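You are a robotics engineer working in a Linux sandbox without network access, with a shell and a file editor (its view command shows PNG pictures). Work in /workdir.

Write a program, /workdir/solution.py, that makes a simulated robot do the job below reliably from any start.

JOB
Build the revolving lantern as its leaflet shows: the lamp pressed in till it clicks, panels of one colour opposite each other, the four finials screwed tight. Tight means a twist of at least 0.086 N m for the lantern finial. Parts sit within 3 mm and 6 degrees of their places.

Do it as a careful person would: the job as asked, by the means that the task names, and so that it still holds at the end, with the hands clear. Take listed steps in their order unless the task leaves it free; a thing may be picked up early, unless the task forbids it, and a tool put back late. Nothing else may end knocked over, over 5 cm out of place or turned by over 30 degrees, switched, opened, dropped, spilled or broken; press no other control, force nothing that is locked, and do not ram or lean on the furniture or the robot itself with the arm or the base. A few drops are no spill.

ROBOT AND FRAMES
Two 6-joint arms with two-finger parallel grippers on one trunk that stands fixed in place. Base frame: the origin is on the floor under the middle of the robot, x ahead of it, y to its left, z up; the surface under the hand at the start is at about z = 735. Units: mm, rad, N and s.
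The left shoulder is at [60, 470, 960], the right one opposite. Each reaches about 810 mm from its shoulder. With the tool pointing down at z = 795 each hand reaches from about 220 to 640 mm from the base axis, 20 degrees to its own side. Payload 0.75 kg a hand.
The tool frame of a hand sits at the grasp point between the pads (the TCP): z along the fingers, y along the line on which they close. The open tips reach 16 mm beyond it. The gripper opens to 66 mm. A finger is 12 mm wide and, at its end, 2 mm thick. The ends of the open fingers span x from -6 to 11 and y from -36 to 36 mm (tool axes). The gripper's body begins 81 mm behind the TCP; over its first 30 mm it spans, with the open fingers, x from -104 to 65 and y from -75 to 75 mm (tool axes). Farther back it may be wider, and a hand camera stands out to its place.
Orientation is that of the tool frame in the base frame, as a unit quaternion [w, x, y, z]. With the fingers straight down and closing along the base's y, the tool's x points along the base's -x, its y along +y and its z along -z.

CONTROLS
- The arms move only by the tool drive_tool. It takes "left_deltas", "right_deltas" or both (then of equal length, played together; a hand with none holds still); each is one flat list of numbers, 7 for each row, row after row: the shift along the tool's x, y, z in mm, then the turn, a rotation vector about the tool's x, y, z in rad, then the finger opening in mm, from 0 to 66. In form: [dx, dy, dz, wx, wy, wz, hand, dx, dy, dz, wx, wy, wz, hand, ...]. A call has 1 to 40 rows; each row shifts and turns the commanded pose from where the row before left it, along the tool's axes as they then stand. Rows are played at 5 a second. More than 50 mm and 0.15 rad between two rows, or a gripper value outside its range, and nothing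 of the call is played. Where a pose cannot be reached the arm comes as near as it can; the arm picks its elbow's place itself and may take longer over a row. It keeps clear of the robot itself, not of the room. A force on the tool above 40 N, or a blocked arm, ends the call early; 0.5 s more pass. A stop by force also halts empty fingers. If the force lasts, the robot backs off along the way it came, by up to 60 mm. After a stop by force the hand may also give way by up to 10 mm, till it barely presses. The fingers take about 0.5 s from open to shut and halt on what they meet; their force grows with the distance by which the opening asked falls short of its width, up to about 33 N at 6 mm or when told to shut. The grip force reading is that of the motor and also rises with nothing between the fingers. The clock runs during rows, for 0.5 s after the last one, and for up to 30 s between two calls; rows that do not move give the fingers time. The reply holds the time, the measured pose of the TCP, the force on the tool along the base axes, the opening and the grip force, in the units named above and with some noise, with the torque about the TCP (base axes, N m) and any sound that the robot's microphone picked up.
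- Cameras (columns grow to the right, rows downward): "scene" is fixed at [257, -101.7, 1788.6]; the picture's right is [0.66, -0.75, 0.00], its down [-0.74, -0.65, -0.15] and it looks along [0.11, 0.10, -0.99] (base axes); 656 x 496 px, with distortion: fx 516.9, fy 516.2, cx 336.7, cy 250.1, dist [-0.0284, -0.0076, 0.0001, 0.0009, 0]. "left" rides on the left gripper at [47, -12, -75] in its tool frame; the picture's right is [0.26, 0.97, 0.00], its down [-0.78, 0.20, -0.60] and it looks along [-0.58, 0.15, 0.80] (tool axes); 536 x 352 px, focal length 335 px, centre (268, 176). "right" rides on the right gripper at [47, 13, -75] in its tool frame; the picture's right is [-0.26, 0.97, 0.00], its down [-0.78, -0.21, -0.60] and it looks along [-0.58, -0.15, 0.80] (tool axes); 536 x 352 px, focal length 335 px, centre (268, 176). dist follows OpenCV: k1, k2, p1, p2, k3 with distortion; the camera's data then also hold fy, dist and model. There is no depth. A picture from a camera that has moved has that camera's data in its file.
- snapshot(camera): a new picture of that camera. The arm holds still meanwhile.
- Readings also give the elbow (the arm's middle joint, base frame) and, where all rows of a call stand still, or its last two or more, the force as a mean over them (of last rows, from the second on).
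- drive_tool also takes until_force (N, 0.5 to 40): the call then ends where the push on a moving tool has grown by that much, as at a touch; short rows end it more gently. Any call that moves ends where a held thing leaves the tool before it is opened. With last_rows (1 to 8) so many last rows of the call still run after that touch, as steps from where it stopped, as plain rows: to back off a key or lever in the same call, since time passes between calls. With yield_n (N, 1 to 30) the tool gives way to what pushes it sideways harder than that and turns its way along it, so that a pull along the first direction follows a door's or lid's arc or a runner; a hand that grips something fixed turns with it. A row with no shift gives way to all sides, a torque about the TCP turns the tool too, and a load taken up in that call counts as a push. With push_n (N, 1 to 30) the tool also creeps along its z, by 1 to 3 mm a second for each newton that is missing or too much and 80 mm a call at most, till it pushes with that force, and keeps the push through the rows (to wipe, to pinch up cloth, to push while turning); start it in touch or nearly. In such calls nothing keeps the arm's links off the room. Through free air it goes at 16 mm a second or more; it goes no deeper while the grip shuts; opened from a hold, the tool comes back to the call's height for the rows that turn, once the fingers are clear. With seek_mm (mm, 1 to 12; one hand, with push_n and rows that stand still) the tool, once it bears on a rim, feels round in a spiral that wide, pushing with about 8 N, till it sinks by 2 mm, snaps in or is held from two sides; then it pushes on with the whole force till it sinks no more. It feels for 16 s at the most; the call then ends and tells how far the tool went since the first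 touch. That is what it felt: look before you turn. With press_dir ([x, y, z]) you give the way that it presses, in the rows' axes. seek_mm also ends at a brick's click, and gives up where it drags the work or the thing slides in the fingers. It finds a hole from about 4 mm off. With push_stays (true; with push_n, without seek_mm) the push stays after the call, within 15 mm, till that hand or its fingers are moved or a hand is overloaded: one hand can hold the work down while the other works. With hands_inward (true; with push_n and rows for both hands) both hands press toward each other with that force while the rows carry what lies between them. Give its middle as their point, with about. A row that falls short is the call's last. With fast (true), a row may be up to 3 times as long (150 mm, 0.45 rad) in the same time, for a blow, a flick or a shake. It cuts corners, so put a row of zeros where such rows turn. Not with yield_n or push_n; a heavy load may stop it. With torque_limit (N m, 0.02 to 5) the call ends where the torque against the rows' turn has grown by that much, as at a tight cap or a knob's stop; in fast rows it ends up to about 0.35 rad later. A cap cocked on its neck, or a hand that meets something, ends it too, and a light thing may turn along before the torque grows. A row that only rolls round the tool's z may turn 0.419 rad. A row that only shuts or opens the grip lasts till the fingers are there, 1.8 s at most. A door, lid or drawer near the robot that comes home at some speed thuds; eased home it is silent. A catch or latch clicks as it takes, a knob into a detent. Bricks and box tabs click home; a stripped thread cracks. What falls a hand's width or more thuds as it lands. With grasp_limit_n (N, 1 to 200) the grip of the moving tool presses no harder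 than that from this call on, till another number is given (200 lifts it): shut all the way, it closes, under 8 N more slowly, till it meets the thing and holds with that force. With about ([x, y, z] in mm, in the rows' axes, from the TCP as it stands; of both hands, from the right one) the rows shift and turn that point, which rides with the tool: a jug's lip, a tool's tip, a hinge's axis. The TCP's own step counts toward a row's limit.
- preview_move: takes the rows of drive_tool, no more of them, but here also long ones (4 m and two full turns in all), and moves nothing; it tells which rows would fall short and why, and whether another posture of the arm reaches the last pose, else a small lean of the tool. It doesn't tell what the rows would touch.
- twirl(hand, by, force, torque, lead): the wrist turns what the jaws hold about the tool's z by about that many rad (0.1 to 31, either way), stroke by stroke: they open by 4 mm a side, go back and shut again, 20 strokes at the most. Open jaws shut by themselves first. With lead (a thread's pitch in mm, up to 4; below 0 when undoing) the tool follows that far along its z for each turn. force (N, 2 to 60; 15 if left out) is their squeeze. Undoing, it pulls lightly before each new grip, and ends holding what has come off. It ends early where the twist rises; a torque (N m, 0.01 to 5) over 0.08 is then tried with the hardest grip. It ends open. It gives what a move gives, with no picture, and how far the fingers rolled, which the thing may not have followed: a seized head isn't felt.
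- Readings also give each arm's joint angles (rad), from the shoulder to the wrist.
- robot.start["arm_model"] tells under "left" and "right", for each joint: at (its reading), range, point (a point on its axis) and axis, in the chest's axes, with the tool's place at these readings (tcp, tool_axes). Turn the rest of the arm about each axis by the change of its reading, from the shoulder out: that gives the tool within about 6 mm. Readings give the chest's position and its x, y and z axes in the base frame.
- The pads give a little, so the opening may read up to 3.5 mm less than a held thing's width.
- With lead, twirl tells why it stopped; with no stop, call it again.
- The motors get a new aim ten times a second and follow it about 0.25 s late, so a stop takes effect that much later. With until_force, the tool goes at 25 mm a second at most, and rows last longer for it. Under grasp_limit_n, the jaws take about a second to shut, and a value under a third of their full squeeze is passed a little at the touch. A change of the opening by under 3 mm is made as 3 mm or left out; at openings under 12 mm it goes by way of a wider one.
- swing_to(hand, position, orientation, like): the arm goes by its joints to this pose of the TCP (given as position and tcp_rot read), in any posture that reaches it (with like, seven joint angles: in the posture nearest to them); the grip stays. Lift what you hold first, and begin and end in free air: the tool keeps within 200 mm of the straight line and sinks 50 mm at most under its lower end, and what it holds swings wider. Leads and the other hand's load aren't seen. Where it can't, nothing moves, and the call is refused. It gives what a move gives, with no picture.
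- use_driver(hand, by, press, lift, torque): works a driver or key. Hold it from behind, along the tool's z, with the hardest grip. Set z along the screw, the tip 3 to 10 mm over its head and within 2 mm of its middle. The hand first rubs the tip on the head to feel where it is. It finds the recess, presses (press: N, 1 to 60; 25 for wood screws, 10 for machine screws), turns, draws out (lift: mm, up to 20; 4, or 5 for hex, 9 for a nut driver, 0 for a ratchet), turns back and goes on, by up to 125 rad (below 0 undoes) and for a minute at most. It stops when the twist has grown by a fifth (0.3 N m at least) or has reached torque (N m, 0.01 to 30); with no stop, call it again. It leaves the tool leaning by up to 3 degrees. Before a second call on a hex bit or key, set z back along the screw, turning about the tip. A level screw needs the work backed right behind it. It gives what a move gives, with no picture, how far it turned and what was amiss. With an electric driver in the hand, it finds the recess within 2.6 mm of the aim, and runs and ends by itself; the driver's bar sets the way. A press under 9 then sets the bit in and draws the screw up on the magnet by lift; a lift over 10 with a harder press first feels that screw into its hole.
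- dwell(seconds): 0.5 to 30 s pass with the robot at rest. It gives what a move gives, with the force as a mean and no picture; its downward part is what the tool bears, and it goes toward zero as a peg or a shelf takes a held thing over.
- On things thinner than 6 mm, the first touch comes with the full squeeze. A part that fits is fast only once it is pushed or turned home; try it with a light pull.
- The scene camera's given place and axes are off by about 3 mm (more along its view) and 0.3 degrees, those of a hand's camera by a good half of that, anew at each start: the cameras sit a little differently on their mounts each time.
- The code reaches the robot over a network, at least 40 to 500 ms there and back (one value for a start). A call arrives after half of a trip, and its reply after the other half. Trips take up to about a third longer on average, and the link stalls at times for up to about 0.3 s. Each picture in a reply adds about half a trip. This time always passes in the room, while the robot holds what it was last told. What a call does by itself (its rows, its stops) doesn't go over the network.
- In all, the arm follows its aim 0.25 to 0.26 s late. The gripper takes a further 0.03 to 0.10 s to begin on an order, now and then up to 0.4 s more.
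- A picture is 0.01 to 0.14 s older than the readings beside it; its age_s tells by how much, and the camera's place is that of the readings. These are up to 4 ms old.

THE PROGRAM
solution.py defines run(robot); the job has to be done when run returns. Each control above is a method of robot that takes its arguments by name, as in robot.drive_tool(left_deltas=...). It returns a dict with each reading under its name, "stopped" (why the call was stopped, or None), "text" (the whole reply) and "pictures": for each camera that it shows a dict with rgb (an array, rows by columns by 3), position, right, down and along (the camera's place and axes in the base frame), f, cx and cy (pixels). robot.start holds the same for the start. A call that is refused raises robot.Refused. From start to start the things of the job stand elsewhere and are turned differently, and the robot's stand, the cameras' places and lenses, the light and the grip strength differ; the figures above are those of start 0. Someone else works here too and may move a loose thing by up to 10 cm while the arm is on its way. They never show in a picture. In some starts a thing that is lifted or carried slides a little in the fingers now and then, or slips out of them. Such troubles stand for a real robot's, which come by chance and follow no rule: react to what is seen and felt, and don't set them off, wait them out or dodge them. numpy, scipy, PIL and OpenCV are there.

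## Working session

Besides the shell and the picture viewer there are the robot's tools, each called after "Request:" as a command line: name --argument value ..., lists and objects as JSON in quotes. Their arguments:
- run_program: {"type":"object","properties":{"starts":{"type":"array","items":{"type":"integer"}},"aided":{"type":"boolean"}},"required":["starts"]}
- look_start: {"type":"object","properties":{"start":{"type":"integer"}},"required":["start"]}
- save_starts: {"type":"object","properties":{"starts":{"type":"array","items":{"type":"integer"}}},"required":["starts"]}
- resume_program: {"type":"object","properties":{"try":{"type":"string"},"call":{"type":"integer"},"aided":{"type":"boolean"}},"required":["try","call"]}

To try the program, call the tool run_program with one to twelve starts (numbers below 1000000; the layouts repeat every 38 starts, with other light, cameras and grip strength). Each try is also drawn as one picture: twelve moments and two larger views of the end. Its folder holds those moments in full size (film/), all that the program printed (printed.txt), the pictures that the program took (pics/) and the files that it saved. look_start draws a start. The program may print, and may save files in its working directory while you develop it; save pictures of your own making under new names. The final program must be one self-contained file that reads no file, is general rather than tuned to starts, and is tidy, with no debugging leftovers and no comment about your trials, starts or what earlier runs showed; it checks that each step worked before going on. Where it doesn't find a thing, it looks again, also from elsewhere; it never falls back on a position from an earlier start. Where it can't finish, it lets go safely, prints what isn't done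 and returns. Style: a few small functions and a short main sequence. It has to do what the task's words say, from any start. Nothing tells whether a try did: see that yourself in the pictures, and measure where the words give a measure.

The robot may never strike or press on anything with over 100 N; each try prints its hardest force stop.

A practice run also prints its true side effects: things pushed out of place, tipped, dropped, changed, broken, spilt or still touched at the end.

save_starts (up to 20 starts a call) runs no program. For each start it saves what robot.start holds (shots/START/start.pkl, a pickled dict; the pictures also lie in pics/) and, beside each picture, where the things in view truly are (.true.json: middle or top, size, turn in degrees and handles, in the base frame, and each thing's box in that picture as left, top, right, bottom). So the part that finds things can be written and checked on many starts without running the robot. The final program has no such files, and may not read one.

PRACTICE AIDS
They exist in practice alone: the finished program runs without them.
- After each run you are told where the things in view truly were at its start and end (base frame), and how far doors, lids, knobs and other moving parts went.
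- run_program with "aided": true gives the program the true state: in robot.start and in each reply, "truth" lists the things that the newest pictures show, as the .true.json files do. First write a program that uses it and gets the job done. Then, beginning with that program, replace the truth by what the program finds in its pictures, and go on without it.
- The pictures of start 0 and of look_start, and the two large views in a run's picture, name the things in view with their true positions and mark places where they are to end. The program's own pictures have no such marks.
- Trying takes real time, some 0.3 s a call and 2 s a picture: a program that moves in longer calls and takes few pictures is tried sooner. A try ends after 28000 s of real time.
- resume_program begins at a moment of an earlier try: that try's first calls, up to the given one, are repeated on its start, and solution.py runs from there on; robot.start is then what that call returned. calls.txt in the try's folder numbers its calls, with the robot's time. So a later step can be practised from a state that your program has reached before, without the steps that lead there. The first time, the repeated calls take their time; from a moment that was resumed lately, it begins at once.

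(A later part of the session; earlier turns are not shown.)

```bash
cd /workdir; ls; ls src runs; wc -l src/*.py; cat src/a_geom.py src/b_shape.py src/c_kin.py
```

```text
__pycache__
cal6.pkl
crop.py
dev.py
ed.py
g1.py
g10.py
g11.py
g12.py
g2.py
g3.py
g4.py
g5.py
g6.py
g7.py
g8.py
g9.py
h.py
mont.py
o1.txt
o2.txt
pics
rig.py
runs
shots
solution.py
src
start0
t1.py
t2.py
t3.py
t4.py
tr.py
v
xl.py
runs:
002_start1
004_start0
005_start0
006_start0
007_start0
007_start3
008_start3
009_start3
010_start3
011_start3

src:
a_geom.py
b_shape.py
c_kin.py
d_parts.py
e_view.py
f_arm.py
g_world.py
h_survey.py
i_handle.py
   69 src/a_geom.py
   98 src/b_shape.py
   75 src/c_kin.py
  104 src/d_parts.py
  187 src/e_view.py
  118 src/f_arm.py
  159 src/g_world.py
   93 src/h_survey.py
  212 src/i_handle.py
 1115 total
import functools
import itertools
import math
from dataclasses import dataclass

import cv2
import numpy as np
from scipy.optimize import least_squares
from scipy.spatial import ConvexHull
from scipy.spatial.transform import Rotation

UP = np.array([0.0, 0.0, 1.0])


# ---------------------------------------------------------------- poses (4 x 4, mm)

def unit(v):
    v = np.asarray(v, float)
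    return v / (np.linalg.norm(v, axis=-1, keepdims=True) + 1e-12)


def pose(position=(0, 0, 0), rotation=np.eye(3)):
    T = np.eye(4)
    T[:3, :3], T[:3, 3] = rotation, position
    return T


def shift(x=0.0, y=0.0, z=0.0):
    return pose((x, y, z))


def turn(axis, degrees):
    i = "xyz".index(axis)
    j, k = (i + 1) % 3, (i + 2) % 3
    T = np.eye(4)
    T[j, j] = T[k, k] = np.cos(np.radians(degrees))
    T[k, j] = np.sin(np.radians(degrees))
    T[j, k] = -T[k, j]
    return T


def inv(T):
    return pose(-T[:3, :3].T @ T[:3, 3], T[:3, :3].T)


def apply(T, points):
    return np.asarray(points, float) @ T[:3, :3].T + T[:3, 3]


def nudged(T, step):
    """T shifted by step[:3] and turned about its own origin by step[3:], along the outer axes."""
    return pose(T[:3, 3] + step[:3], cv2.Rodrigues(np.array(step[3:], float))[0] @ T[:3, :3])


def gap(A, B):
    """The step that nudges A to B."""
    return np.r_[B[:3, 3] - A[:3, 3], Rotation.from_matrix(B[:3, :3] @ A[:3, :3].T).as_rotvec()]


def heading(v):
    return np.degrees(np.arctan2(v[1], v[0]))


def wrap(degrees, period=360.0):
    return (degrees + period / 2) % period - period / 2


def angle(a, b):
    return np.degrees(np.arccos(np.clip(unit(a) @ unit(b), -1, 1)))


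# ---------------------------------------------------------------- shapes

def box(x, y, z):
    """Corners of a box; each side is a (from, to) pair or a half width."""
    return np.array(list(itertools.product(*[s if np.ndim(s) else (-s, s) for s in (x, y, z)])), float)


def circle(r, z, n=24):
    a = np.arange(n) * 2 * np.pi / n
    return np.c_[r * np.cos(a), r * np.sin(a), np.full(n, float(z))]


def lathe(*profile, n=24):
    return np.vstack([circle(r, z, n) for r, z in profile])


def square(half, z):
    return box(half, half, (z, z))[[0, 2, 6, 4]]


def moved(T, point_sets):
    return [apply(T, p) for p in point_sets]


def fourfold(*point_sets):
    return [p for a in (0, 90, 180, 270) for p in moved(turn("z", a), point_sets)]


class Shape:
    """Convex solids and closed lines drawn on them, with sample points on all their edges."""

    def __init__(self, solids, lines=(), spacing=2.0):
        hulls = [ConvexHull(s) for s in solids]
        faces = [np.unique(h.equations.round(5), axis=0) for h in hulls]
        self.solids = [s[h.vertices] for s, h in zip(solids, hulls)]
        self.corners = np.vstack(self.solids)
        self.middle = (self.corners.min(0) + self.corners.max(0)) / 2
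        self.radius = np.linalg.norm(self.corners - self.middle, axis=1).max()
        self.planes = np.vstack(faces)
        self.first = np.cumsum([0] + [len(f) for f in faces[:-1]])
        edges = [e for h in hulls for e in self.hull_edges(h)]
        edges += [(a, b, UP, UP) for line in lines for a, b in zip(line, np.roll(line, 1, 0))]
        rows = []
        for a, b, n1, n2 in edges:
            n, along = max(1, round(np.linalg.norm(b - a) / spacing)), unit(b - a)
            rows += [(a + (b - a) * (i + 0.5) / n, along, n1, n2) for i in range(n)]
        points, along, n1, n2 = np.array(rows).transpose(1, 0, 2)
        bend = (n1 * n2).sum(1)
        filled = sum(self.depth(points + 0.1 * d) < 0 for d in (n1 - n2, n2 - n1, n1 + n2))
        keep = (bend > 0.5) | (filled % 2 == 0)
        self.points, self.along, self.n1, self.n2 = points[keep], along[keep], n1[keep], n2[keep]
        self.smooth = ((bend > 0.75) & (bend < 0.99999))[keep]
        self.sparse = self.points[np.unique((self.points / 5).round(), axis=0, return_index=True)[1]]

    @staticmethod
    def hull_edges(hull):
        for i, (corners, others) in enumerate(zip(hull.simplices, hull.neighbors)):
            for k, j in enumerate(others):
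                n1, n2 = hull.equations[i, :3], hull.equations[j, :3]
                if i < j and n1 @ n2 < 0.9999:
                    yield (*hull.points[np.delete(corners, k)], n1, n2)

    def depth(self, points):
        """About how far each point lies outside the shape; below 0 inside it."""
        d = self.planes[:, :3] @ points.T + self.planes[:, 3:]
        return np.min([faces.max(0) for faces in np.split(d, self.first[1:])], axis=0)

    def hides(self, points, eye):
        """Which of the points the shape hides from the eye."""
        outside = points @ self.planes[:, :3].T + self.planes[:, 3] + 0.05
        rate = (eye - points) @ self.planes[:, :3].T + 1e-9
        at = -outside / rate
        enter = np.maximum.reduceat(np.where(rate < 0, at, 0), self.first, axis=1)
        leave = np.minimum.reduceat(np.where(rate > 0, at, 1), self.first, axis=1)
        return (np.maximum(enter, 0) < np.minimum(leave, 1)).any(1)

    def outline(self, eye):
        """Indices of the edge samples that show from the eye."""
        ray = eye - self.points
        grazed = (ray * self.n1).sum(1) * (ray * self.n2).sum(1) < 0
        index = np.flatnonzero(~self.smooth | grazed)
        return index[~self.hides(self.points[index], eye)]


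def clearance(shape, at, others, enough=30.0):
    """Least distance, up to `enough`, from a shape at a pose to other (shape, pose) pairs."""
    least = enough
    for other, there in others:
        T = inv(there) @ at
        if np.linalg.norm(apply(T, shape.middle) - other.middle) < shape.radius + other.radius + enough:
            for a, b, move in ((shape, other, T), (other, shape, inv(T))):
                points = apply(move, a.sparse)
                near = (points > b.corners.min(0) - enough) & (points < b.corners.max(0) + enough)
                if near.all(1).any():
                    least = min(least, b.depth(points[near.all(1)]).min())
    return least


# ---------------------------------------------------------------- the arms' geometry

SHOULDER = {"left": np.array([60.0, 470.0, 960.0]), "right": np.array([60.0, -470.0, 960.0])}
UPPER_ARM, FOREARM, HAND = np.array([60.0, 0.0, 300.0]), 300.0, 199.7
LOWEST = np.array([-1.5, -0.9, 0.45, -2.6, 0.13, -2.85])
HIGHEST = np.array([1.5, 1.2, 2.7, 2.6, 2.05, 2.85])
JOINT_AXES = (2, 1, 1, 2, 1, 2)


def links(side, q):
    """The frames of the six joints, then that of the tool."""
    steps = [SHOULDER[side], (0, 0, 0), UPPER_ARM, (0, 0, FOREARM), (0, 0, 0), (0, 0, 0)]
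    frames, T = [], np.eye(4)
    for step, axis, a in zip(steps, JOINT_AXES, np.degrees(q)):
        T = T @ pose(step) @ turn("xyz"[axis], a)
        frames.append(T)
    return frames + [T @ shift(z=HAND)]


def tool_at(side, q):
    return links(side, q)[-1]


def joints_for(side, T):
    """Joint angles for a tool pose; out of reach, those of the outstretched arm."""
    w = T[:3, 3] - HAND * T[:3, 2] - SHOULDER[side]
    upper, lean, far = np.linalg.norm(UPPER_ARM), math.atan2(UPPER_ARM[0], UPPER_ARM[2]), np.linalg.norm(w)
    bend = math.acos(min(1, (far ** 2 - upper ** 2 - FOREARM ** 2) / (2 * upper * FOREARM)))
    waist, elbow = math.atan2(w[1], w[0]), bend + lean
    shoulder = math.atan2(math.hypot(w[0], w[1]), w[2]) - math.asin(FOREARM * math.sin(bend) / far) - lean
    R = (turn("z", math.degrees(waist)) @ turn("y", math.degrees(shoulder + elbow)))[:3, :3].T @ T[:3, :3]
    return np.array([waist, shoulder, elbow, math.atan2(R[1, 2], R[0, 2]),
                     math.acos(min(1, R[2, 2])), math.atan2(R[2, 1], -R[2, 0])])


def lag(side, q, direction):
    """How far a command must lead the joints, against weight and friction, to bring them to q."""
    frames, load = links(side, q), np.zeros(6)
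    for link, point, newtons in ((1, (20, 0, 200), 7.8), (2, (0, 0, 190), 7.4), (5, (-8, 0, 80), 8.3)):
        for j in range(link + 1):
            lever = (apply(frames[link], point) - frames[j][:3, 3]) / 1000
            load[j] += frames[j][:3, JOINT_AXES[j]] @ (-lever[1] * newtons, lever[0] * newtons, 0)
    sag = load * (0, 0.175, 0.095, 0.6, 0.4, 0) + (0, 0, 0, 0, 0.12, 0)
    friction = np.abs(load) * (0, 0.098, 0.11, 0, 0, 0) + (0.28, 0, 0, 0.12, 0.1, 0.28)
    return np.radians(friction * direction - sag)


def pointing(point, bearing, tilt=0.0, roll=0.0):
    """A tool pose: fingers down and the camera facing `bearing`, then tilted that way and rolled."""
    return pose(point) @ turn("z", bearing) @ turn("x", roll) @ turn("y", 180 - tilt)


def fingers(opening):
    finger = np.vstack([box(6.3, (0, 2.2), (16, 16)), box(27, (0, 25), (-46, -81))]) + (0, opening / 2, 0)
    return [finger, finger * (1, -1, 1)]


@functools.cache
def gripper_shape(side, opening):
    camera = box((20, 66), 11, (-97, -70)) + (0, MOUNT[side][1, 3], 0)
    return Shape(fingers(opening) + [camera, box(24, 75, (-101, -80)), box((-25, 37), 35, (-140, -98)),
                                     box((-104, -25), 24, (-145, -107)), box(40, 40, (-235, -140))], spacing=4)


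FOREARM_SHAPE = Shape([box(32, 36, (-20, FOREARM))], spacing=10)


def nominal_mount(sign):
    right, along = unit([0.2557 * sign, 0.9668, 0]), unit([-0.5768, 0.1524 * sign, 0.8025])
    return pose((47.2, -12.4 * sign, -75.8), Rotation.from_matrix(np.c_[right, np.cross(along, right), along]).as_matrix())


MOUNT = {"left": nominal_mount(1), "right": nominal_mount(-1)}
```

```bash
cd /workdir; cat src/d_parts.py src/e_view.py
```

```text
# ---------------------------------------------------------------- the kit

TABLE_Z, BOARD_Z = 735.0, 744.0
BOARD = box((-74, 546), (-369, 180), (-9, 0))
POST_HOLDERS = [shift(0, 50 * k, 20) @ turn("z", -90) for k in range(4)]
PANEL_HOLDERS = [shift(102.5 + 48 * k, 90.2, 0) @ turn("z", 90) for k in range(4)]
LEAFLET = np.array([(x, y, z) for y in (-315, 125) for x, z in ((340, 0), (546, 0), (546, 260), (480, 260))], float)
CORNER = shift(50, 50)
TABLE = Shape([box((200, 1000), 900, (-60, 0))], spacing=500), shift(z=TABLE_Z)


def lying(height, step, lean=90):
    return [shift(z=height) @ turn("z", a) @ turn("y", lean) for a in range(0, 360, step)]


def standing(*yaws):
    return [turn("z", a) for a in yaws]


@dataclass(eq=False)
class Kind:
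    """A sort of part: its shape, its colour marks and the poses in which it rests on a top."""
    name: str
    shape: Shape
    marks: dict
    rests: list
    layer: str = "light"
    heart: tuple = (0, 0, 0)
    width: float = 0.0
    squeeze: float = 200.0


BASE = Kind("base",
            Shape([box(65, 65, (2.3, 10)), box(57, 57, (0, 12.5)), lathe((19.2, 12.5), (19.2, 20.2), n=32)]
                  + fourfold(apply(CORNER, box(9.8, 9.8, (12.5, 31))), box((43, 57), 40.2, (12.5, 31))),
                  [circle(14.3, 20.2, 32)] + fourfold(apply(CORNER, square(4.7, 31)))),
            {"brown": np.vstack([circle(50, 31, 4), circle(33, 12.5, 8), circle(4, 12.5, 4)]),
             "gold": circle(16.7, 20.2, 12)},
            standing(*range(0, 90, 4)), heart=(0, 0, 22), width=14)
ROOF = Kind("roof",
            Shape(fourfold(box((35, 65), (35, 65), (0, 8)), box((40, 65), 35, (0, 8)))
                  + [box(40, 5, (0, 8)), box(5, 40, (0, 8)), lathe((12.5, 8), (7.5, 15)),
                     lathe((7.5, 15), (7.5, 20)), lathe((10, 20), (12, 22), (12, 30), (10, 32))],
                  fourfold(apply(CORNER, circle(3.3, 8, 12)))),
            {"brown": np.vstack([circle(52, 8, 12), square(58, 8)]), "gold": lathe((5, 30), (5, 15), n=4)},
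            standing(*range(0, 90, 4)), heart=(0, 0, 25), width=24)
DRUM = Kind("drum",
            Shape([lathe((27, 0), (27, 57), n=32), lathe((6.3, 57), (6.3, 62))]),
            {"bright": lathe((12, 57), (20, 57), n=12), "gold": circle(3, 60, 4)},
            standing(0), heart=(0, 0, 46), width=54, squeeze=6)
LAMP = Kind("lamp",
            Shape([lathe((13, 0), (14, 1), (14, 36), (13, 37)), lathe((7, 37), (9, 47), (2.7, 60.5), n=16),
                   lathe((1.35, 60.5), (1.35, 93), (0.3, 97), n=12), lathe((4.7, 83.5), (4.7, 86.5), n=16)],
                  spacing=1.5),
            {"white": lathe((7, 7), (7, 18), (7, 30), n=4), "gold": lathe((2, 45), (2, 52), n=4)},
            standing(0) + lying(14, 8), heart=(0, 0, 22), width=28)
FINIAL = Kind("finial",
              Shape([lathe((9.3, 0), (9.3, 14.6), (6.1, 19.4), (3, 22), (0.3, 25), n=20)], spacing=1),
              {"gold": lathe((6, 3), (6, 12), (2, 19), n=6)},
              standing(0) + lying(9, 15) + lying(16.3, 30, 128), "gold", heart=(0, 0, 9), width=18.2)
POST = Kind("post",
            Shape([box((-8, 3), (-8, 3), (0, 105)), box((3, 8), (-8, -3), (0, 105)),
                   box((-8, -3), (3, 8), (0, 105)), box((2.99, 8), (2.99, 8), (0, 105)),
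                   box(4.4, 4.4, (-18, 0)), lathe((2.5, 105), (2.5, 120), (1.5, 121), n=16)]),
            {"brown": lathe((3, 10), (3, 50), (3, 95), n=4), "gold": lathe((0.5, 111), (0.5, 117), n=3)},
            lying(8, 6), heart=(0, 0, 52), width=16)
PANEL = Kind("panel",
             Shape([box(46.5, 1.5, (0, 103))]),
             {"vivid": np.vstack([box(x, (0, 0), (15, 88))[[0, 1, 4, 5]] for x in (10, 32)])},
             [T @ turn("z", 90) for T in lying(1.5, 6)[:30]], heart=(0, 0, 51.5), width=3)
HOLDERS = [box(16, (50 * k - 16, 50 * k + 16), (0, 20)) for k in range(4)]
HOLDERS += [apply(T, box(55, 6.5, (0, 17.5))) for T in PANEL_HOLDERS]
BENCH = Kind("work board", Shape([BOARD, LEAFLET] + HOLDERS, spacing=5), {}, [])
RACKS = Kind("racks",
             Shape([BOARD] + HOLDERS + [apply(T, box(8, 8, (0, 105))) for T in POST_HOLDERS]
                   + [apply(T, PANEL.shape.corners) for T in PANEL_HOLDERS], spacing=5),
             {"brown": np.vstack([apply(T, POST.marks["brown"]) for T in POST_HOLDERS]),
              "vivid": np.vstack([apply(T, PANEL.marks["vivid"]) for T in PANEL_HOLDERS]),
              "wood": np.array([(x, y, 0) for x in (-66, 150, 300) for y in (-361, -200, 172)], float)},
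             standing(*np.arange(-8, 8.1, 1)))


@dataclass(eq=False)
class Thing:
    kind: Kind
    pose: np.ndarray

    @property
    def body(self):
        return self.kind.shape, self.pose

    @property
    def heart(self):
        return apply(self.pose, self.kind.heart)

    @property
    def solids(self):
        return moved(self.pose, self.kind.shape.solids)

    @property
    def upright(self):
        return angle(self.pose[:3, 2], UP) < 25


# ---------------------------------------------------------------- pictures

def ramp(x, low, high):
    return np.clip((x - low) / (high - low), 0, 1)


def camera_of(picture):
    axes = np.c_[picture["right"], picture["down"], picture["along"]]
    return pose(picture["position"], Rotation.from_matrix(axes).as_matrix())


class View:
    """A picture, prepared for finding edges and colours, with the place of its camera."""

    def __init__(self, picture, camera):
        self.camera = camera
        self.lens = np.array([[picture["f"], 0, picture["cx"] - 0.5],
                              [0, picture.get("fy", picture["f"]), picture["cy"] - 0.5], [0, 0, 1]])
        rgb = cv2.undistort(picture["rgb"], self.lens, np.array(picture.get("dist", [0.0] * 5))).astype(np.float32)
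        red, green, blue = np.log(cv2.GaussianBlur(rgb, (0, 0), 0.8) + 6).transpose(2, 0, 1)
        gold = ramp(green - blue, 0.5, 0.9)
        white = ramp(red - blue, 0.45, 0.3) * ramp(green, 4.2, 4.5)
        self.colours = {"gold": gold, "white": white, "bright": np.maximum(gold, white),
                        "brown": ramp(red - green, 0.28, 0.4) * (1 - gold),
                        "vivid": np.maximum(gold, ramp(red - green, 0.7, 0.9)),
                        "wood": ramp(red - green, 0.4, 0.3) * ramp(green - blue, 0.15, 0.25) * (1 - gold)}
        self.layers = {"light": cv2.GaussianBlur(np.sqrt(rgb * 255), (0, 0), 0.6),
                       "gold": np.dstack([60 * ramp(green - blue, 0.35, 0.95)] * 3)}
        grey = (red < 4.45) & (np.abs(red - blue) < 0.36) & (red - green < 0.22)
        grey = cv2.morphologyEx(grey.astype(np.uint8), cv2.MORPH_OPEN, np.ones((7, 7)))
        self.blind = cv2.dilate(grey, np.ones((7, 7))) > 0
        self.size = self.blind.shape[::-1]
        self.edge_maps = {}

    def project(self, points):
        p = apply(inv(self.camera), points) @ self.lens.T
        return p[:, :2] / np.maximum(p[:, 2:], 1)

    def covered(self, solids, border=3):
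        """The pixels that convex solids take up."""
        mask = np.zeros(self.blind.shape, np.uint8)
        for solid in solids:
            if apply(inv(self.camera), solid)[:, 2].min() > 1:
                hull = cv2.convexHull(self.project(solid).round().clip(-30000, 30000).astype(np.int32))
                cv2.fillConvexPoly(mask, hull, 1)
        return cv2.dilate(mask, np.ones((2 * border + 1,) * 2)) > 0

    def sees(self, points):
        uv = self.project(points).round().astype(int)
        inside = (uv > 2).all(1) & (uv < np.array(self.size) - 3).all(1)
        inside[inside] = ~self.blind[uv[inside, 1], uv[inside, 0]]
        return inside

    def normals(self, points, along):
        t = unit(self.project(points + 0.1 * along) - self.project(points))
        return np.c_[-t[:, 1], t[:, 0]]

    def edges(self, layer):
        """For each of twelve directions, a map of where the picture changes along it."""
        if layer not in self.edge_maps:
            gx, gy = (cv2.Sobel(self.layers[layer], -1, *d) / 8 for d in ((1, 0), (0, 1)))
            slopes = [np.linalg.norm(gx * math.cos(a) + gy * math.sin(a), axis=2)
                      for a in np.arange(12) * np.pi / 12]
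            self.edge_maps[layer] = [cv2.GaussianBlur(ramp(slopes[k] - slopes[k - 6], 1, 9), (0, 0), 1.2)
                                     for k in range(12)]
        return self.edge_maps[layer]

    def match(self, layer, uv, normals, reach):
        """How far along its normal each pixel lies from a clear edge, and how clear that is."""
        steps = np.arange(-reach - 1, reach + 1.01, 0.5)
        profile = 0
        for aside in (-1, 0, 1):
            at = uv[:, None] + aside * normals[:, None, ::-1] * (1, -1) + steps[:, None] * normals[:, None]
            profile += cv2.remap(self.layers[layer], at.astype(np.float32), None, cv2.INTER_LINEAR,
                                 borderMode=cv2.BORDER_REPLICATE) / 3
        slope = np.linalg.norm(profile[:, 2:] - profile[:, :-2], axis=2)
        before, here, after = slope[:, :-2], slope[:, 1:-1], slope[:, 2:]
        nearness = np.exp(-0.5 * (steps[2:-2] / (0.6 * reach)) ** 2)
        merit = ((here >= after) & (here > before)) * np.minimum(here, 25) * nearness
        best = np.arange(len(uv)), merit.argmax(1)
        vertex = 0.25 * (before - after)[best] / np.minimum((before - 2 * here + after)[best], -1e-6)
        weight = ramp(here[best], 3, 13) * (merit[best] > 0)
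        return np.where(weight > 0, steps[2:-2][best[1]] + vertex, 0), weight


def search(view, kind, rests, centre, span, known=()):
    """Slide the kind in each of its rests over a level area, leaving out what the known solids cover.

    Gives (score, pose) pairs, best first.
    """
    pitch = np.linalg.norm(centre - view.camera[:3, 3]) / view.lens[0, 0]
    half = (np.ones(2) * span / pitch).astype(int)
    size = tuple(2 * half + 1)
    hidden = view.blind | view.covered(known)
    maps = {name: np.where(hidden, 0.25, m).astype(np.float32)
            for name, m in [*enumerate(view.edges(kind.layer)), *view.colours.items()]}
    to_pixels = view.lens @ inv(view.camera)[:3]

    def mean(names, points):
        total = np.zeros(size[::-1], np.float32)
        for name, point in zip(names, points):
            H = to_pixels @ np.array([[pitch, 0, 0, 0], [0, pitch, 0, 0], [*point - pitch * np.r_[half, 0], 1]]).T
            total += cv2.warpPerspective(maps[name], H, size, flags=cv2.WARP_INVERSE_MAP, borderValue=0.25)
        return total / len(points)

    scores, rests = [], [shift(*-apply(rest, kind.heart)[:2]) @ rest for rest in rests]
    for rest in rests:
        T = pose(centre) @ rest
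        index = kind.shape.outline(apply(inv(T), view.camera[:3, 3]))
        index = index[np.linspace(0, len(index) - 1, 60 + int(kind.shape.radius)).astype(int)]
        points = apply(T, kind.shape.points[index])
        normals = view.normals(points, kind.shape.along[index] @ T[:3, :3].T)
        score = mean(np.round(heading(normals.T) / 15).astype(int) % 12, points)
        for colour, marks in kind.marks.items():
            score *= mean([colour] * len(marks), apply(T, marks)) ** (1 / len(kind.marks))
        scores.append(np.sqrt(score))
    best, which = np.max(scores, 0), np.argmax(scores, 0)
    peaks = np.argwhere(best == cv2.dilate(best, np.ones((5, 5))))
    peaks = sorted(map(tuple, peaks), key=lambda p: -best[p])[:40]
    return [(best[p], pose(centre + pitch * np.r_[p[::-1] - half, 0]) @ rests[which[p]]) for p in peaks]


def leverage(frame, points, gradients):
    """How much the pixels move as the points shift along, and turn about, the frame's axes."""
    gradients = gradients @ frame[:3, :3]
    return np.c_[gradients, np.cross(apply(inv(frame), points), gradients)]


def stepped(T, frame, step):
    return frame @ nudged(np.eye(4), step) @ inv(frame) @ T


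def refine(views, free, around=(), reaches=(6, 5, 4, 3, 3, 2, 2, 1.5, 1.5)):
    """Fit poses to the edges in the views; the cameras of all views but the first may be off a little.

    `free` lists (thing, frame, slack): how far (mm, degrees) the thing may be off along the frame's axes.
    Gives for each thing the share of its edges that were found, and the weight matrix of the fit.
    """
    things = [thing for thing, _, _ in free]
    starts = [thing.pose for thing in things] + [view.camera for view in views[1:]]
    frames = [frame for _, frame, _ in free] + [view.camera for view in views[1:]]
    slack = np.array([s for _, _, s in free] + [(1.5, 1.5, 1.5, 0.4, 0.4, 0.4)] * (len(views) - 1), float)
    slack[:, 3:] = np.radians(slack[:, 3:])
    prior, x, shown = 1 / slack.ravel() ** 2, np.zeros(slack.size), {}
    for round_, reach in enumerate(reaches):
        normal, pull, found = np.diag(prior), -prior * x, np.zeros((len(things), 2))
        for (v, view), (t, thing) in itertools.product(enumerate(views), enumerate(things)):
            if round_ % 3 == 0:
                shown[v, t] = showing(view, thing, [other.body for other in things if other is not thing] + [*around])
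            index, shape = shown[v, t], thing.kind.shape
            if not len(index):
                continue
            points = apply(thing.pose, shape.points[index])
            normals = view.normals(points, shape.along[index] @ thing.pose[:3, :3].T)
            miss, weight = view.match(thing.kind.layer, view.project(points), normals, reach)
            found[t] += (weight * (np.abs(miss) < 1)).sum(), len(index)
            weight = weight / (1 + (miss / (0.4 * reach)) ** 2) / (1 + len(index) / 150)
            p = apply(inv(view.camera), points)
            gradients = np.c_[normals, -(normals * p[:, :2]).sum(1) / p[:, 2]] * view.lens[0, 0] / p[:, 2:]
            gradients = gradients @ view.camera[:3, :3].T
            J = np.zeros((len(index), len(slack), 6))
            J[:, t] = leverage(frames[t], points, gradients)
            if v:
                J[:, len(things) + v - 1] = -leverage(frames[len(things) + v - 1], points, gradients)
            J = J.reshape(len(index), -1)
            normal += J.T @ (J * weight[:, None])
            pull += J.T @ (weight * miss)
        x += np.linalg.solve(normal, pull)
        poses = [stepped(*args) for args in zip(starts, frames, x.reshape(-1, 6))]
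        for thing, T in zip(things, poses):
            thing.pose = T
        for view, T in zip(views[1:], poses[len(things):]):
            view.camera = T
    return found[:, 0] / (found[:, 1] + 5), normal


def showing(view, thing, others):
    """Indices of the thing's edge samples that the view shows."""
    eye, shape = view.camera[:3, 3], thing.kind.shape
    index = shape.outline(apply(inv(thing.pose), eye))
    index = index[view.sees(apply(thing.pose, shape.points[index]))]
    for other, at in others:
        if len(index):
            index = index[~other.hides(apply(inv(at) @ thing.pose, shape.points[index]), apply(inv(at), eye))]
    return index
```

```bash
cd /workdir; cat src/f_arm.py src/g_world.py
```

```text
# ---------------------------------------------------------------- one arm

class Trouble(Exception):
    """A step went wrong and may be tried again."""


class Arm:
    """Drives one arm in true coordinates, making up for its joints' offsets, sag and friction."""

    def __init__(self, robot, side):
        self.robot, self.side = robot, side
        self.offsets, self.mount = np.zeros(6), MOUNT[side]
        self.opening, self.held, self.grip = 66.0, None, None
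        self.take_in(robot.start)
        self.anchor()

    @property
    def joints(self):
        return self.read + self.offsets

    @property
    def pose(self):
        return tool_at(self.side, self.joints)

    def solve(self, T, spare=0.0):
        """The true joint angles for a tool pose, or None if the arm can't take it."""
        q = joints_for(self.side, T)
        return q if np.all((q - self.offsets > LOWEST + spare) & (q - self.offsets < HIGHEST - spare)) else None

    def bodies(self, q=None, opening=None):
        frames = links(self.side, self.joints if q is None else q)
        bodies = [(gripper_shape(self.side, round(opening or self.opening)), frames[6]), (FOREARM_SHAPE, frames[2])]
        return bodies + ([(self.held.kind.shape, frames[6] @ self.grip)] if self.held else [])

    def take_in(self, reply):
        w, x, y, z = reply[self.side + "_tcp_rot"]
        self.set_reading(pose(reply[self.side + "_position"], Rotation.from_quat([x, y, z, w]).as_matrix()))
        self.reply, self.width = reply, reply[self.side + "_grip_width"]

    def set_reading(self, T):
        self.read = joints_for(self.side, T)
        if self.held:
            self.held.pose = self.pose @ self.grip

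    def anchor(self):
        """Take the command to lie where it would hold the arm at its reading."""
        self.aim = self.read + lag(self.side, self.read, 0)

    def hold(self, thing):
        self.held, self.grip = thing, inv(self.pose) @ thing.pose

    def view(self):
        picture = self.robot.snapshot(camera=self.side)["pictures"][self.side]
        self.set_reading(camera_of(picture) @ inv(MOUNT[self.side]))
        view = View(picture, self.pose @ self.mount)
        tips = moved(self.pose, [np.clip(f, (-99, -99, -50), 99) for f in fingers(self.width)])
        view.blind |= view.covered(tips, 4)
        return view

    def play(self, rows, **options):
        for first in range(0, len(rows), 40):
            deltas = [float(v) for row in rows[first:first + 40] for v in (*row, self.opening)]
            self.take_in(self.robot.drive_tool(**{self.side + "_deltas": deltas}, **options))
            if self.reply["stopped"]:
                self.anchor()
                return False
        return True

    def follow(self, path, trust=0.4, rest=0):
        """Go through the joint angles, one to a row. `trust` is how much of the miss is taken as lasting."""
        trail, rows, before = [self.joints] * 3 + list(path), [], tool_at(self.side, self.aim)
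        for earlier, q in zip(trail, trail[3:]):
            direction = np.clip((q - earlier) / 0.003, -1, 1)
            self.aim = q - self.offsets + lag(self.side, q, direction)
            after = tool_at(self.side, self.aim)
            rows += rows_between(before, after)
            before = after
        if not self.play(rows + [np.zeros(6)] * rest):
            raise Trouble(f"the {self.side} arm was stopped: {self.reply['stopped']}")
        self.aim += trust * (self.joints - path[-1])

    def line(self, T, step=25.0, **options):
        """Straight to a pose, `step` mm to a row."""
        start = self.pose
        move = gap(start, T)
        n = math.ceil(max(np.linalg.norm(move[:3]) / step, np.linalg.norm(move[3:]) / 0.1, 1))
        self.follow([joints_for(self.side, nudged(start, move * (i + 1) / n)) for i in range(n)], **options)

    def settle(self, T, within=0.8, tries=4, point=(0, 0, 0)):
        """Correct the pose till a point of the tool is near where T has it."""
        for _ in range(tries):
            if np.linalg.norm(apply(self.pose, point) - apply(T, point)) < within:
                return
            self.line(T)

    def set_opening(self, opening, **options):
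        self.opening = float(opening)
        self.play([np.zeros(6)] * 2, **options)


def rows_between(before, after):
    """Rows that take the commanded pose from one pose to another."""
    move = gap(before, after)
    n = math.ceil(max(np.linalg.norm(move[:3]) / 49, np.linalg.norm(move[3:]) / 0.148, 1))
    poses = [nudged(before, move * i / n) for i in range(n + 1)]
    return [gap(np.eye(4), inv(a) @ b) for a, b in zip(poses, poses[1:])]


def joint_path(side, stations):
    """Joint angles through the stations, about a row apart."""
    path = []
    for a, b in zip(stations, stations[1:]):
        move = gap(tool_at(side, a), tool_at(side, b))
        n = math.ceil(max(np.linalg.norm(move[:3]) / 36, np.linalg.norm(move[3:]) / 0.125, *np.abs(b - a) / 0.135))
        path += [a + (b - a) * (i + 1) / n for i in range(n)]
    return path or stations[-1:]


# ---------------------------------------------------------------- the work place: what is where, and ways through it

PARKED = {"left": pointing((270, 560, 1010), 25), "right": pointing((270, -560, 1010), -25)}
SIGHT = unit([0, -0.14, 1])
SWEEP = [(350, -300), (350, -80), (550, -80), (550, -300), (380, 120), (400, 320), (560, 100), (420, -520)]


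class Workshop:
    def __init__(self, robot):
        self.robot = robot
        self.arms = self.left, self.right = Arm(robot, "left"), Arm(robot, "right")
        self.things, self.bench, self.scene_shift = [], None, np.zeros(3)

    def other(self, arm):
        return self.right if arm is self.left else self.left

    def resting(self, *but):
        return [t for t in self.things if t not in (*but, self.left.held, self.right.held)]

    def top_at(self, points):
        """Height of the board or the table under points."""
        p = apply(inv(self.bench.pose), points)[..., :2]
        return np.where(((p > BOARD.min(0)[:2]) & (p < BOARD.max(0)[:2])).all(-1), BOARD_Z, TABLE_Z)

    def obstacles(self, *but):
        return [TABLE, self.bench.body] + [t.body for t in self.resting(*but)]

    # -- moving

    def room(self, arm, q, obstacles, opening=None):
        return min(clearance(shape, at, obstacles) for shape, at in arm.bodies(q, opening))

    def raised(self, arm, q, height):
        """The posture q with the tool lifted to a height, and drawn in as far as that needs."""
        T = tool_at(arm.side, q)
        inward = unit((SHOULDER[arm.side] - T[:3, 3]) * (1, 1, 0))
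        options = (arm.solve(pose(UP * (height - T[2, 3]) + inward * d) @ T) for d in range(0, 200, 15))
        return q if height <= T[2, 3] else next((o for o in options if o is not None), q)

    def route(self, arm, goal, obstacles):
        start = arm.joints
        ends = [(tool_at(arm.side, q)[:3, 3], self.room(arm, q, obstacles)) for q in (start, goal)]

        def clear(q):
            here = tool_at(arm.side, q)[:3, 3]
            need = min(16, *(room - 2 + 0.1 * np.linalg.norm(here - end) for end, room in ends))
            return self.room(arm, q, obstacles) > need

        for height in (0, 830, 870, 910, 950, 1000, 1050, 1110):
            path = joint_path(arm.side, [start, self.raised(arm, start, height), self.raised(arm, goal, height), goal])
            if all(clear(q) for a, b in zip([start] + path, path) for q in ((a + b) / 2, b)):
                return path
        return None

    def travel(self, arm, T, opening=None, rest=0):
        """Take the tool to a pose by a free way; the other arm makes room if it has to."""
        goal, other = arm.solve(T, -0.02), self.other(arm)
        if goal is None:
            raise Trouble(f"the {arm.side} arm can't reach {T[:3, 3].round()}")
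        if opening is not None:
            arm.opening = opening
        path = None
        if other.held or self.room(arm, goal, other.bodies()) > 25:
            path = self.route(arm, goal, self.obstacles() + other.bodies())
        if path is None and T is not PARKED[arm.side]:
            self.park(other)
            path = self.route(arm, goal, self.obstacles() + other.bodies())
        if path is None:
            raise Trouble(f"no free way for the {arm.side} arm")
        arm.follow(path, rest=rest)

    def park(self, *arms):
        for arm in arms:
            if np.linalg.norm(gap(arm.pose, PARKED[arm.side])[:3]) > 40:
                self.travel(arm, PARKED[arm.side])

    # -- looking

    def scene_view(self, picture=None):
        picture = picture or self.robot.snapshot(camera="scene")["pictures"]["scene"]
        return View(picture, pose(self.scene_shift) @ camera_of(picture))

    def viewpoints(self, arm, point, distance, tilts=(-20, 0, 20, 40)):
        """The arm's postures in which its camera looks at a point between the open fingers."""
        for bearing, tilt in itertools.product(range(0, 360, 15), tilts):
            T = pointing(point, bearing, tilt) @ pose(-apply(arm.mount, SIGHT * distance))
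            if arm.solve(T, 0.03) is not None:
                yield arm.solve(T)

    def look_at(self, point, distance, arms=None, near=None, but=None):
        """A picture of a point, from a free and unhindered viewpoint close to the arm's posture or to `near`."""
        obstacles, options = self.obstacles(), []
        aims = np.array(point) + np.vstack([circle(12, 8, 5), [0, 0, 4]])
        for arm, further in itertools.product(arms or self.arms, (0, 60, 130)):
            for q in self.viewpoints(arm, point, distance + further):
                away = np.abs(q - (arm.joints if near is None else near)) @ (1, 1, 1, 0.6, 0.6, 0.4)
                eye = (tool_at(arm.side, q) @ arm.mount)[:3, 3]
                options.append((away + further / 50 + angle(eye - point, UP) / 30, arm, q, eye))
        for allowed in (0, 3, 6):
            for _, arm, q, eye in sorted(options, key=lambda o: o[0]):
                hidden = sum(shape.hides(apply(inv(at), aims), apply(inv(at), eye)) for shape, at in self.obstacles(but))
                if np.count_nonzero(hidden) <= allowed and self.room(arm, q, obstacles, 66) > 20:
                    self.travel(arm, tool_at(arm.side, q), None if arm.held else 66.0, rest=1)
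                    return arm.view()
        raise Trouble(f"no view of {np.round(point)}")

    def known(self, *but):
        """The solids that hide what stands on the board."""
        return moved(self.bench.pose, [LEAFLET] + HOLDERS) + [s for t in self.resting(*but) for s in t.solids]

    def candidates(self, view, thing, centre, span):
        """Poses at which the view shows something like the thing, best first."""
        level = np.r_[centre[:2], self.top_at(centre)]
        for score, T in search(view, thing.kind, thing.kind.rests, level, span, self.known(thing)):
            heart = apply(T, thing.kind.heart)
            ray = heart - view.camera[:3, 3]
            if score > 0.45:
                yield pose(ray / ray[2] * (self.top_at(heart) - level[2])) @ T

    def spot(self, view, thing, span=30):
        """Measure the thing's pose, if the view shows it near where it is thought to be."""
        guess = next(self.candidates(view, thing, thing.heart, span), None)
        if guess is None:
            return False
        trial = Thing(thing.kind, guess)
        uneven = np.ptp(self.top_at(apply(guess, thing.kind.shape.corners))) > 0
        slack = (6, 6, 5, 8, 8, 10) if uneven else (6, 6, 1, 1, 1, 10)
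        found, _ = refine([view], [(trial, pose(trial.heart), slack)], [t.body for t in self.resting(thing)])
        if found[0] > 0.3:
            thing.pose = trial.pose
        return found[0] > 0.3

    def inspect(self, thing, arms=None, near=None):
        distance = 120 + 1.5 * thing.kind.shape.radius
        return self.spot(self.look_at(thing.heart, distance, arms, near, thing), thing)

    def wide_views(self, *places):
        """Views of the whole work place with the area that each serves; first those of the given places."""
        for place in places:
            yield self.look_at(place, 400), place, 150
        self.park(*self.arms)
        yield self.scene_view(), np.array([480, -60, BOARD_Z]), (260, 540)
        for x, y in SWEEP:
            place = np.array([x, y, BOARD_Z])
            yield self.look_at(place, 400), place, 160

    def locate(self, thing, arms=None, near=None):
        """Look closely at the thing; if it isn't there, hunt for it."""
        if self.inspect(thing, arms, near):
            return
        last = thing.pose
        for view, centre, span in self.wide_views(np.r_[thing.heart[:2], BOARD_Z]):
            for thing.pose in list(self.candidates(view, thing, centre, span))[:1]:
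                if self.inspect(thing):
                    return
        thing.pose = last
        raise Trouble(f"the {thing.kind.name} wasn't found")
```

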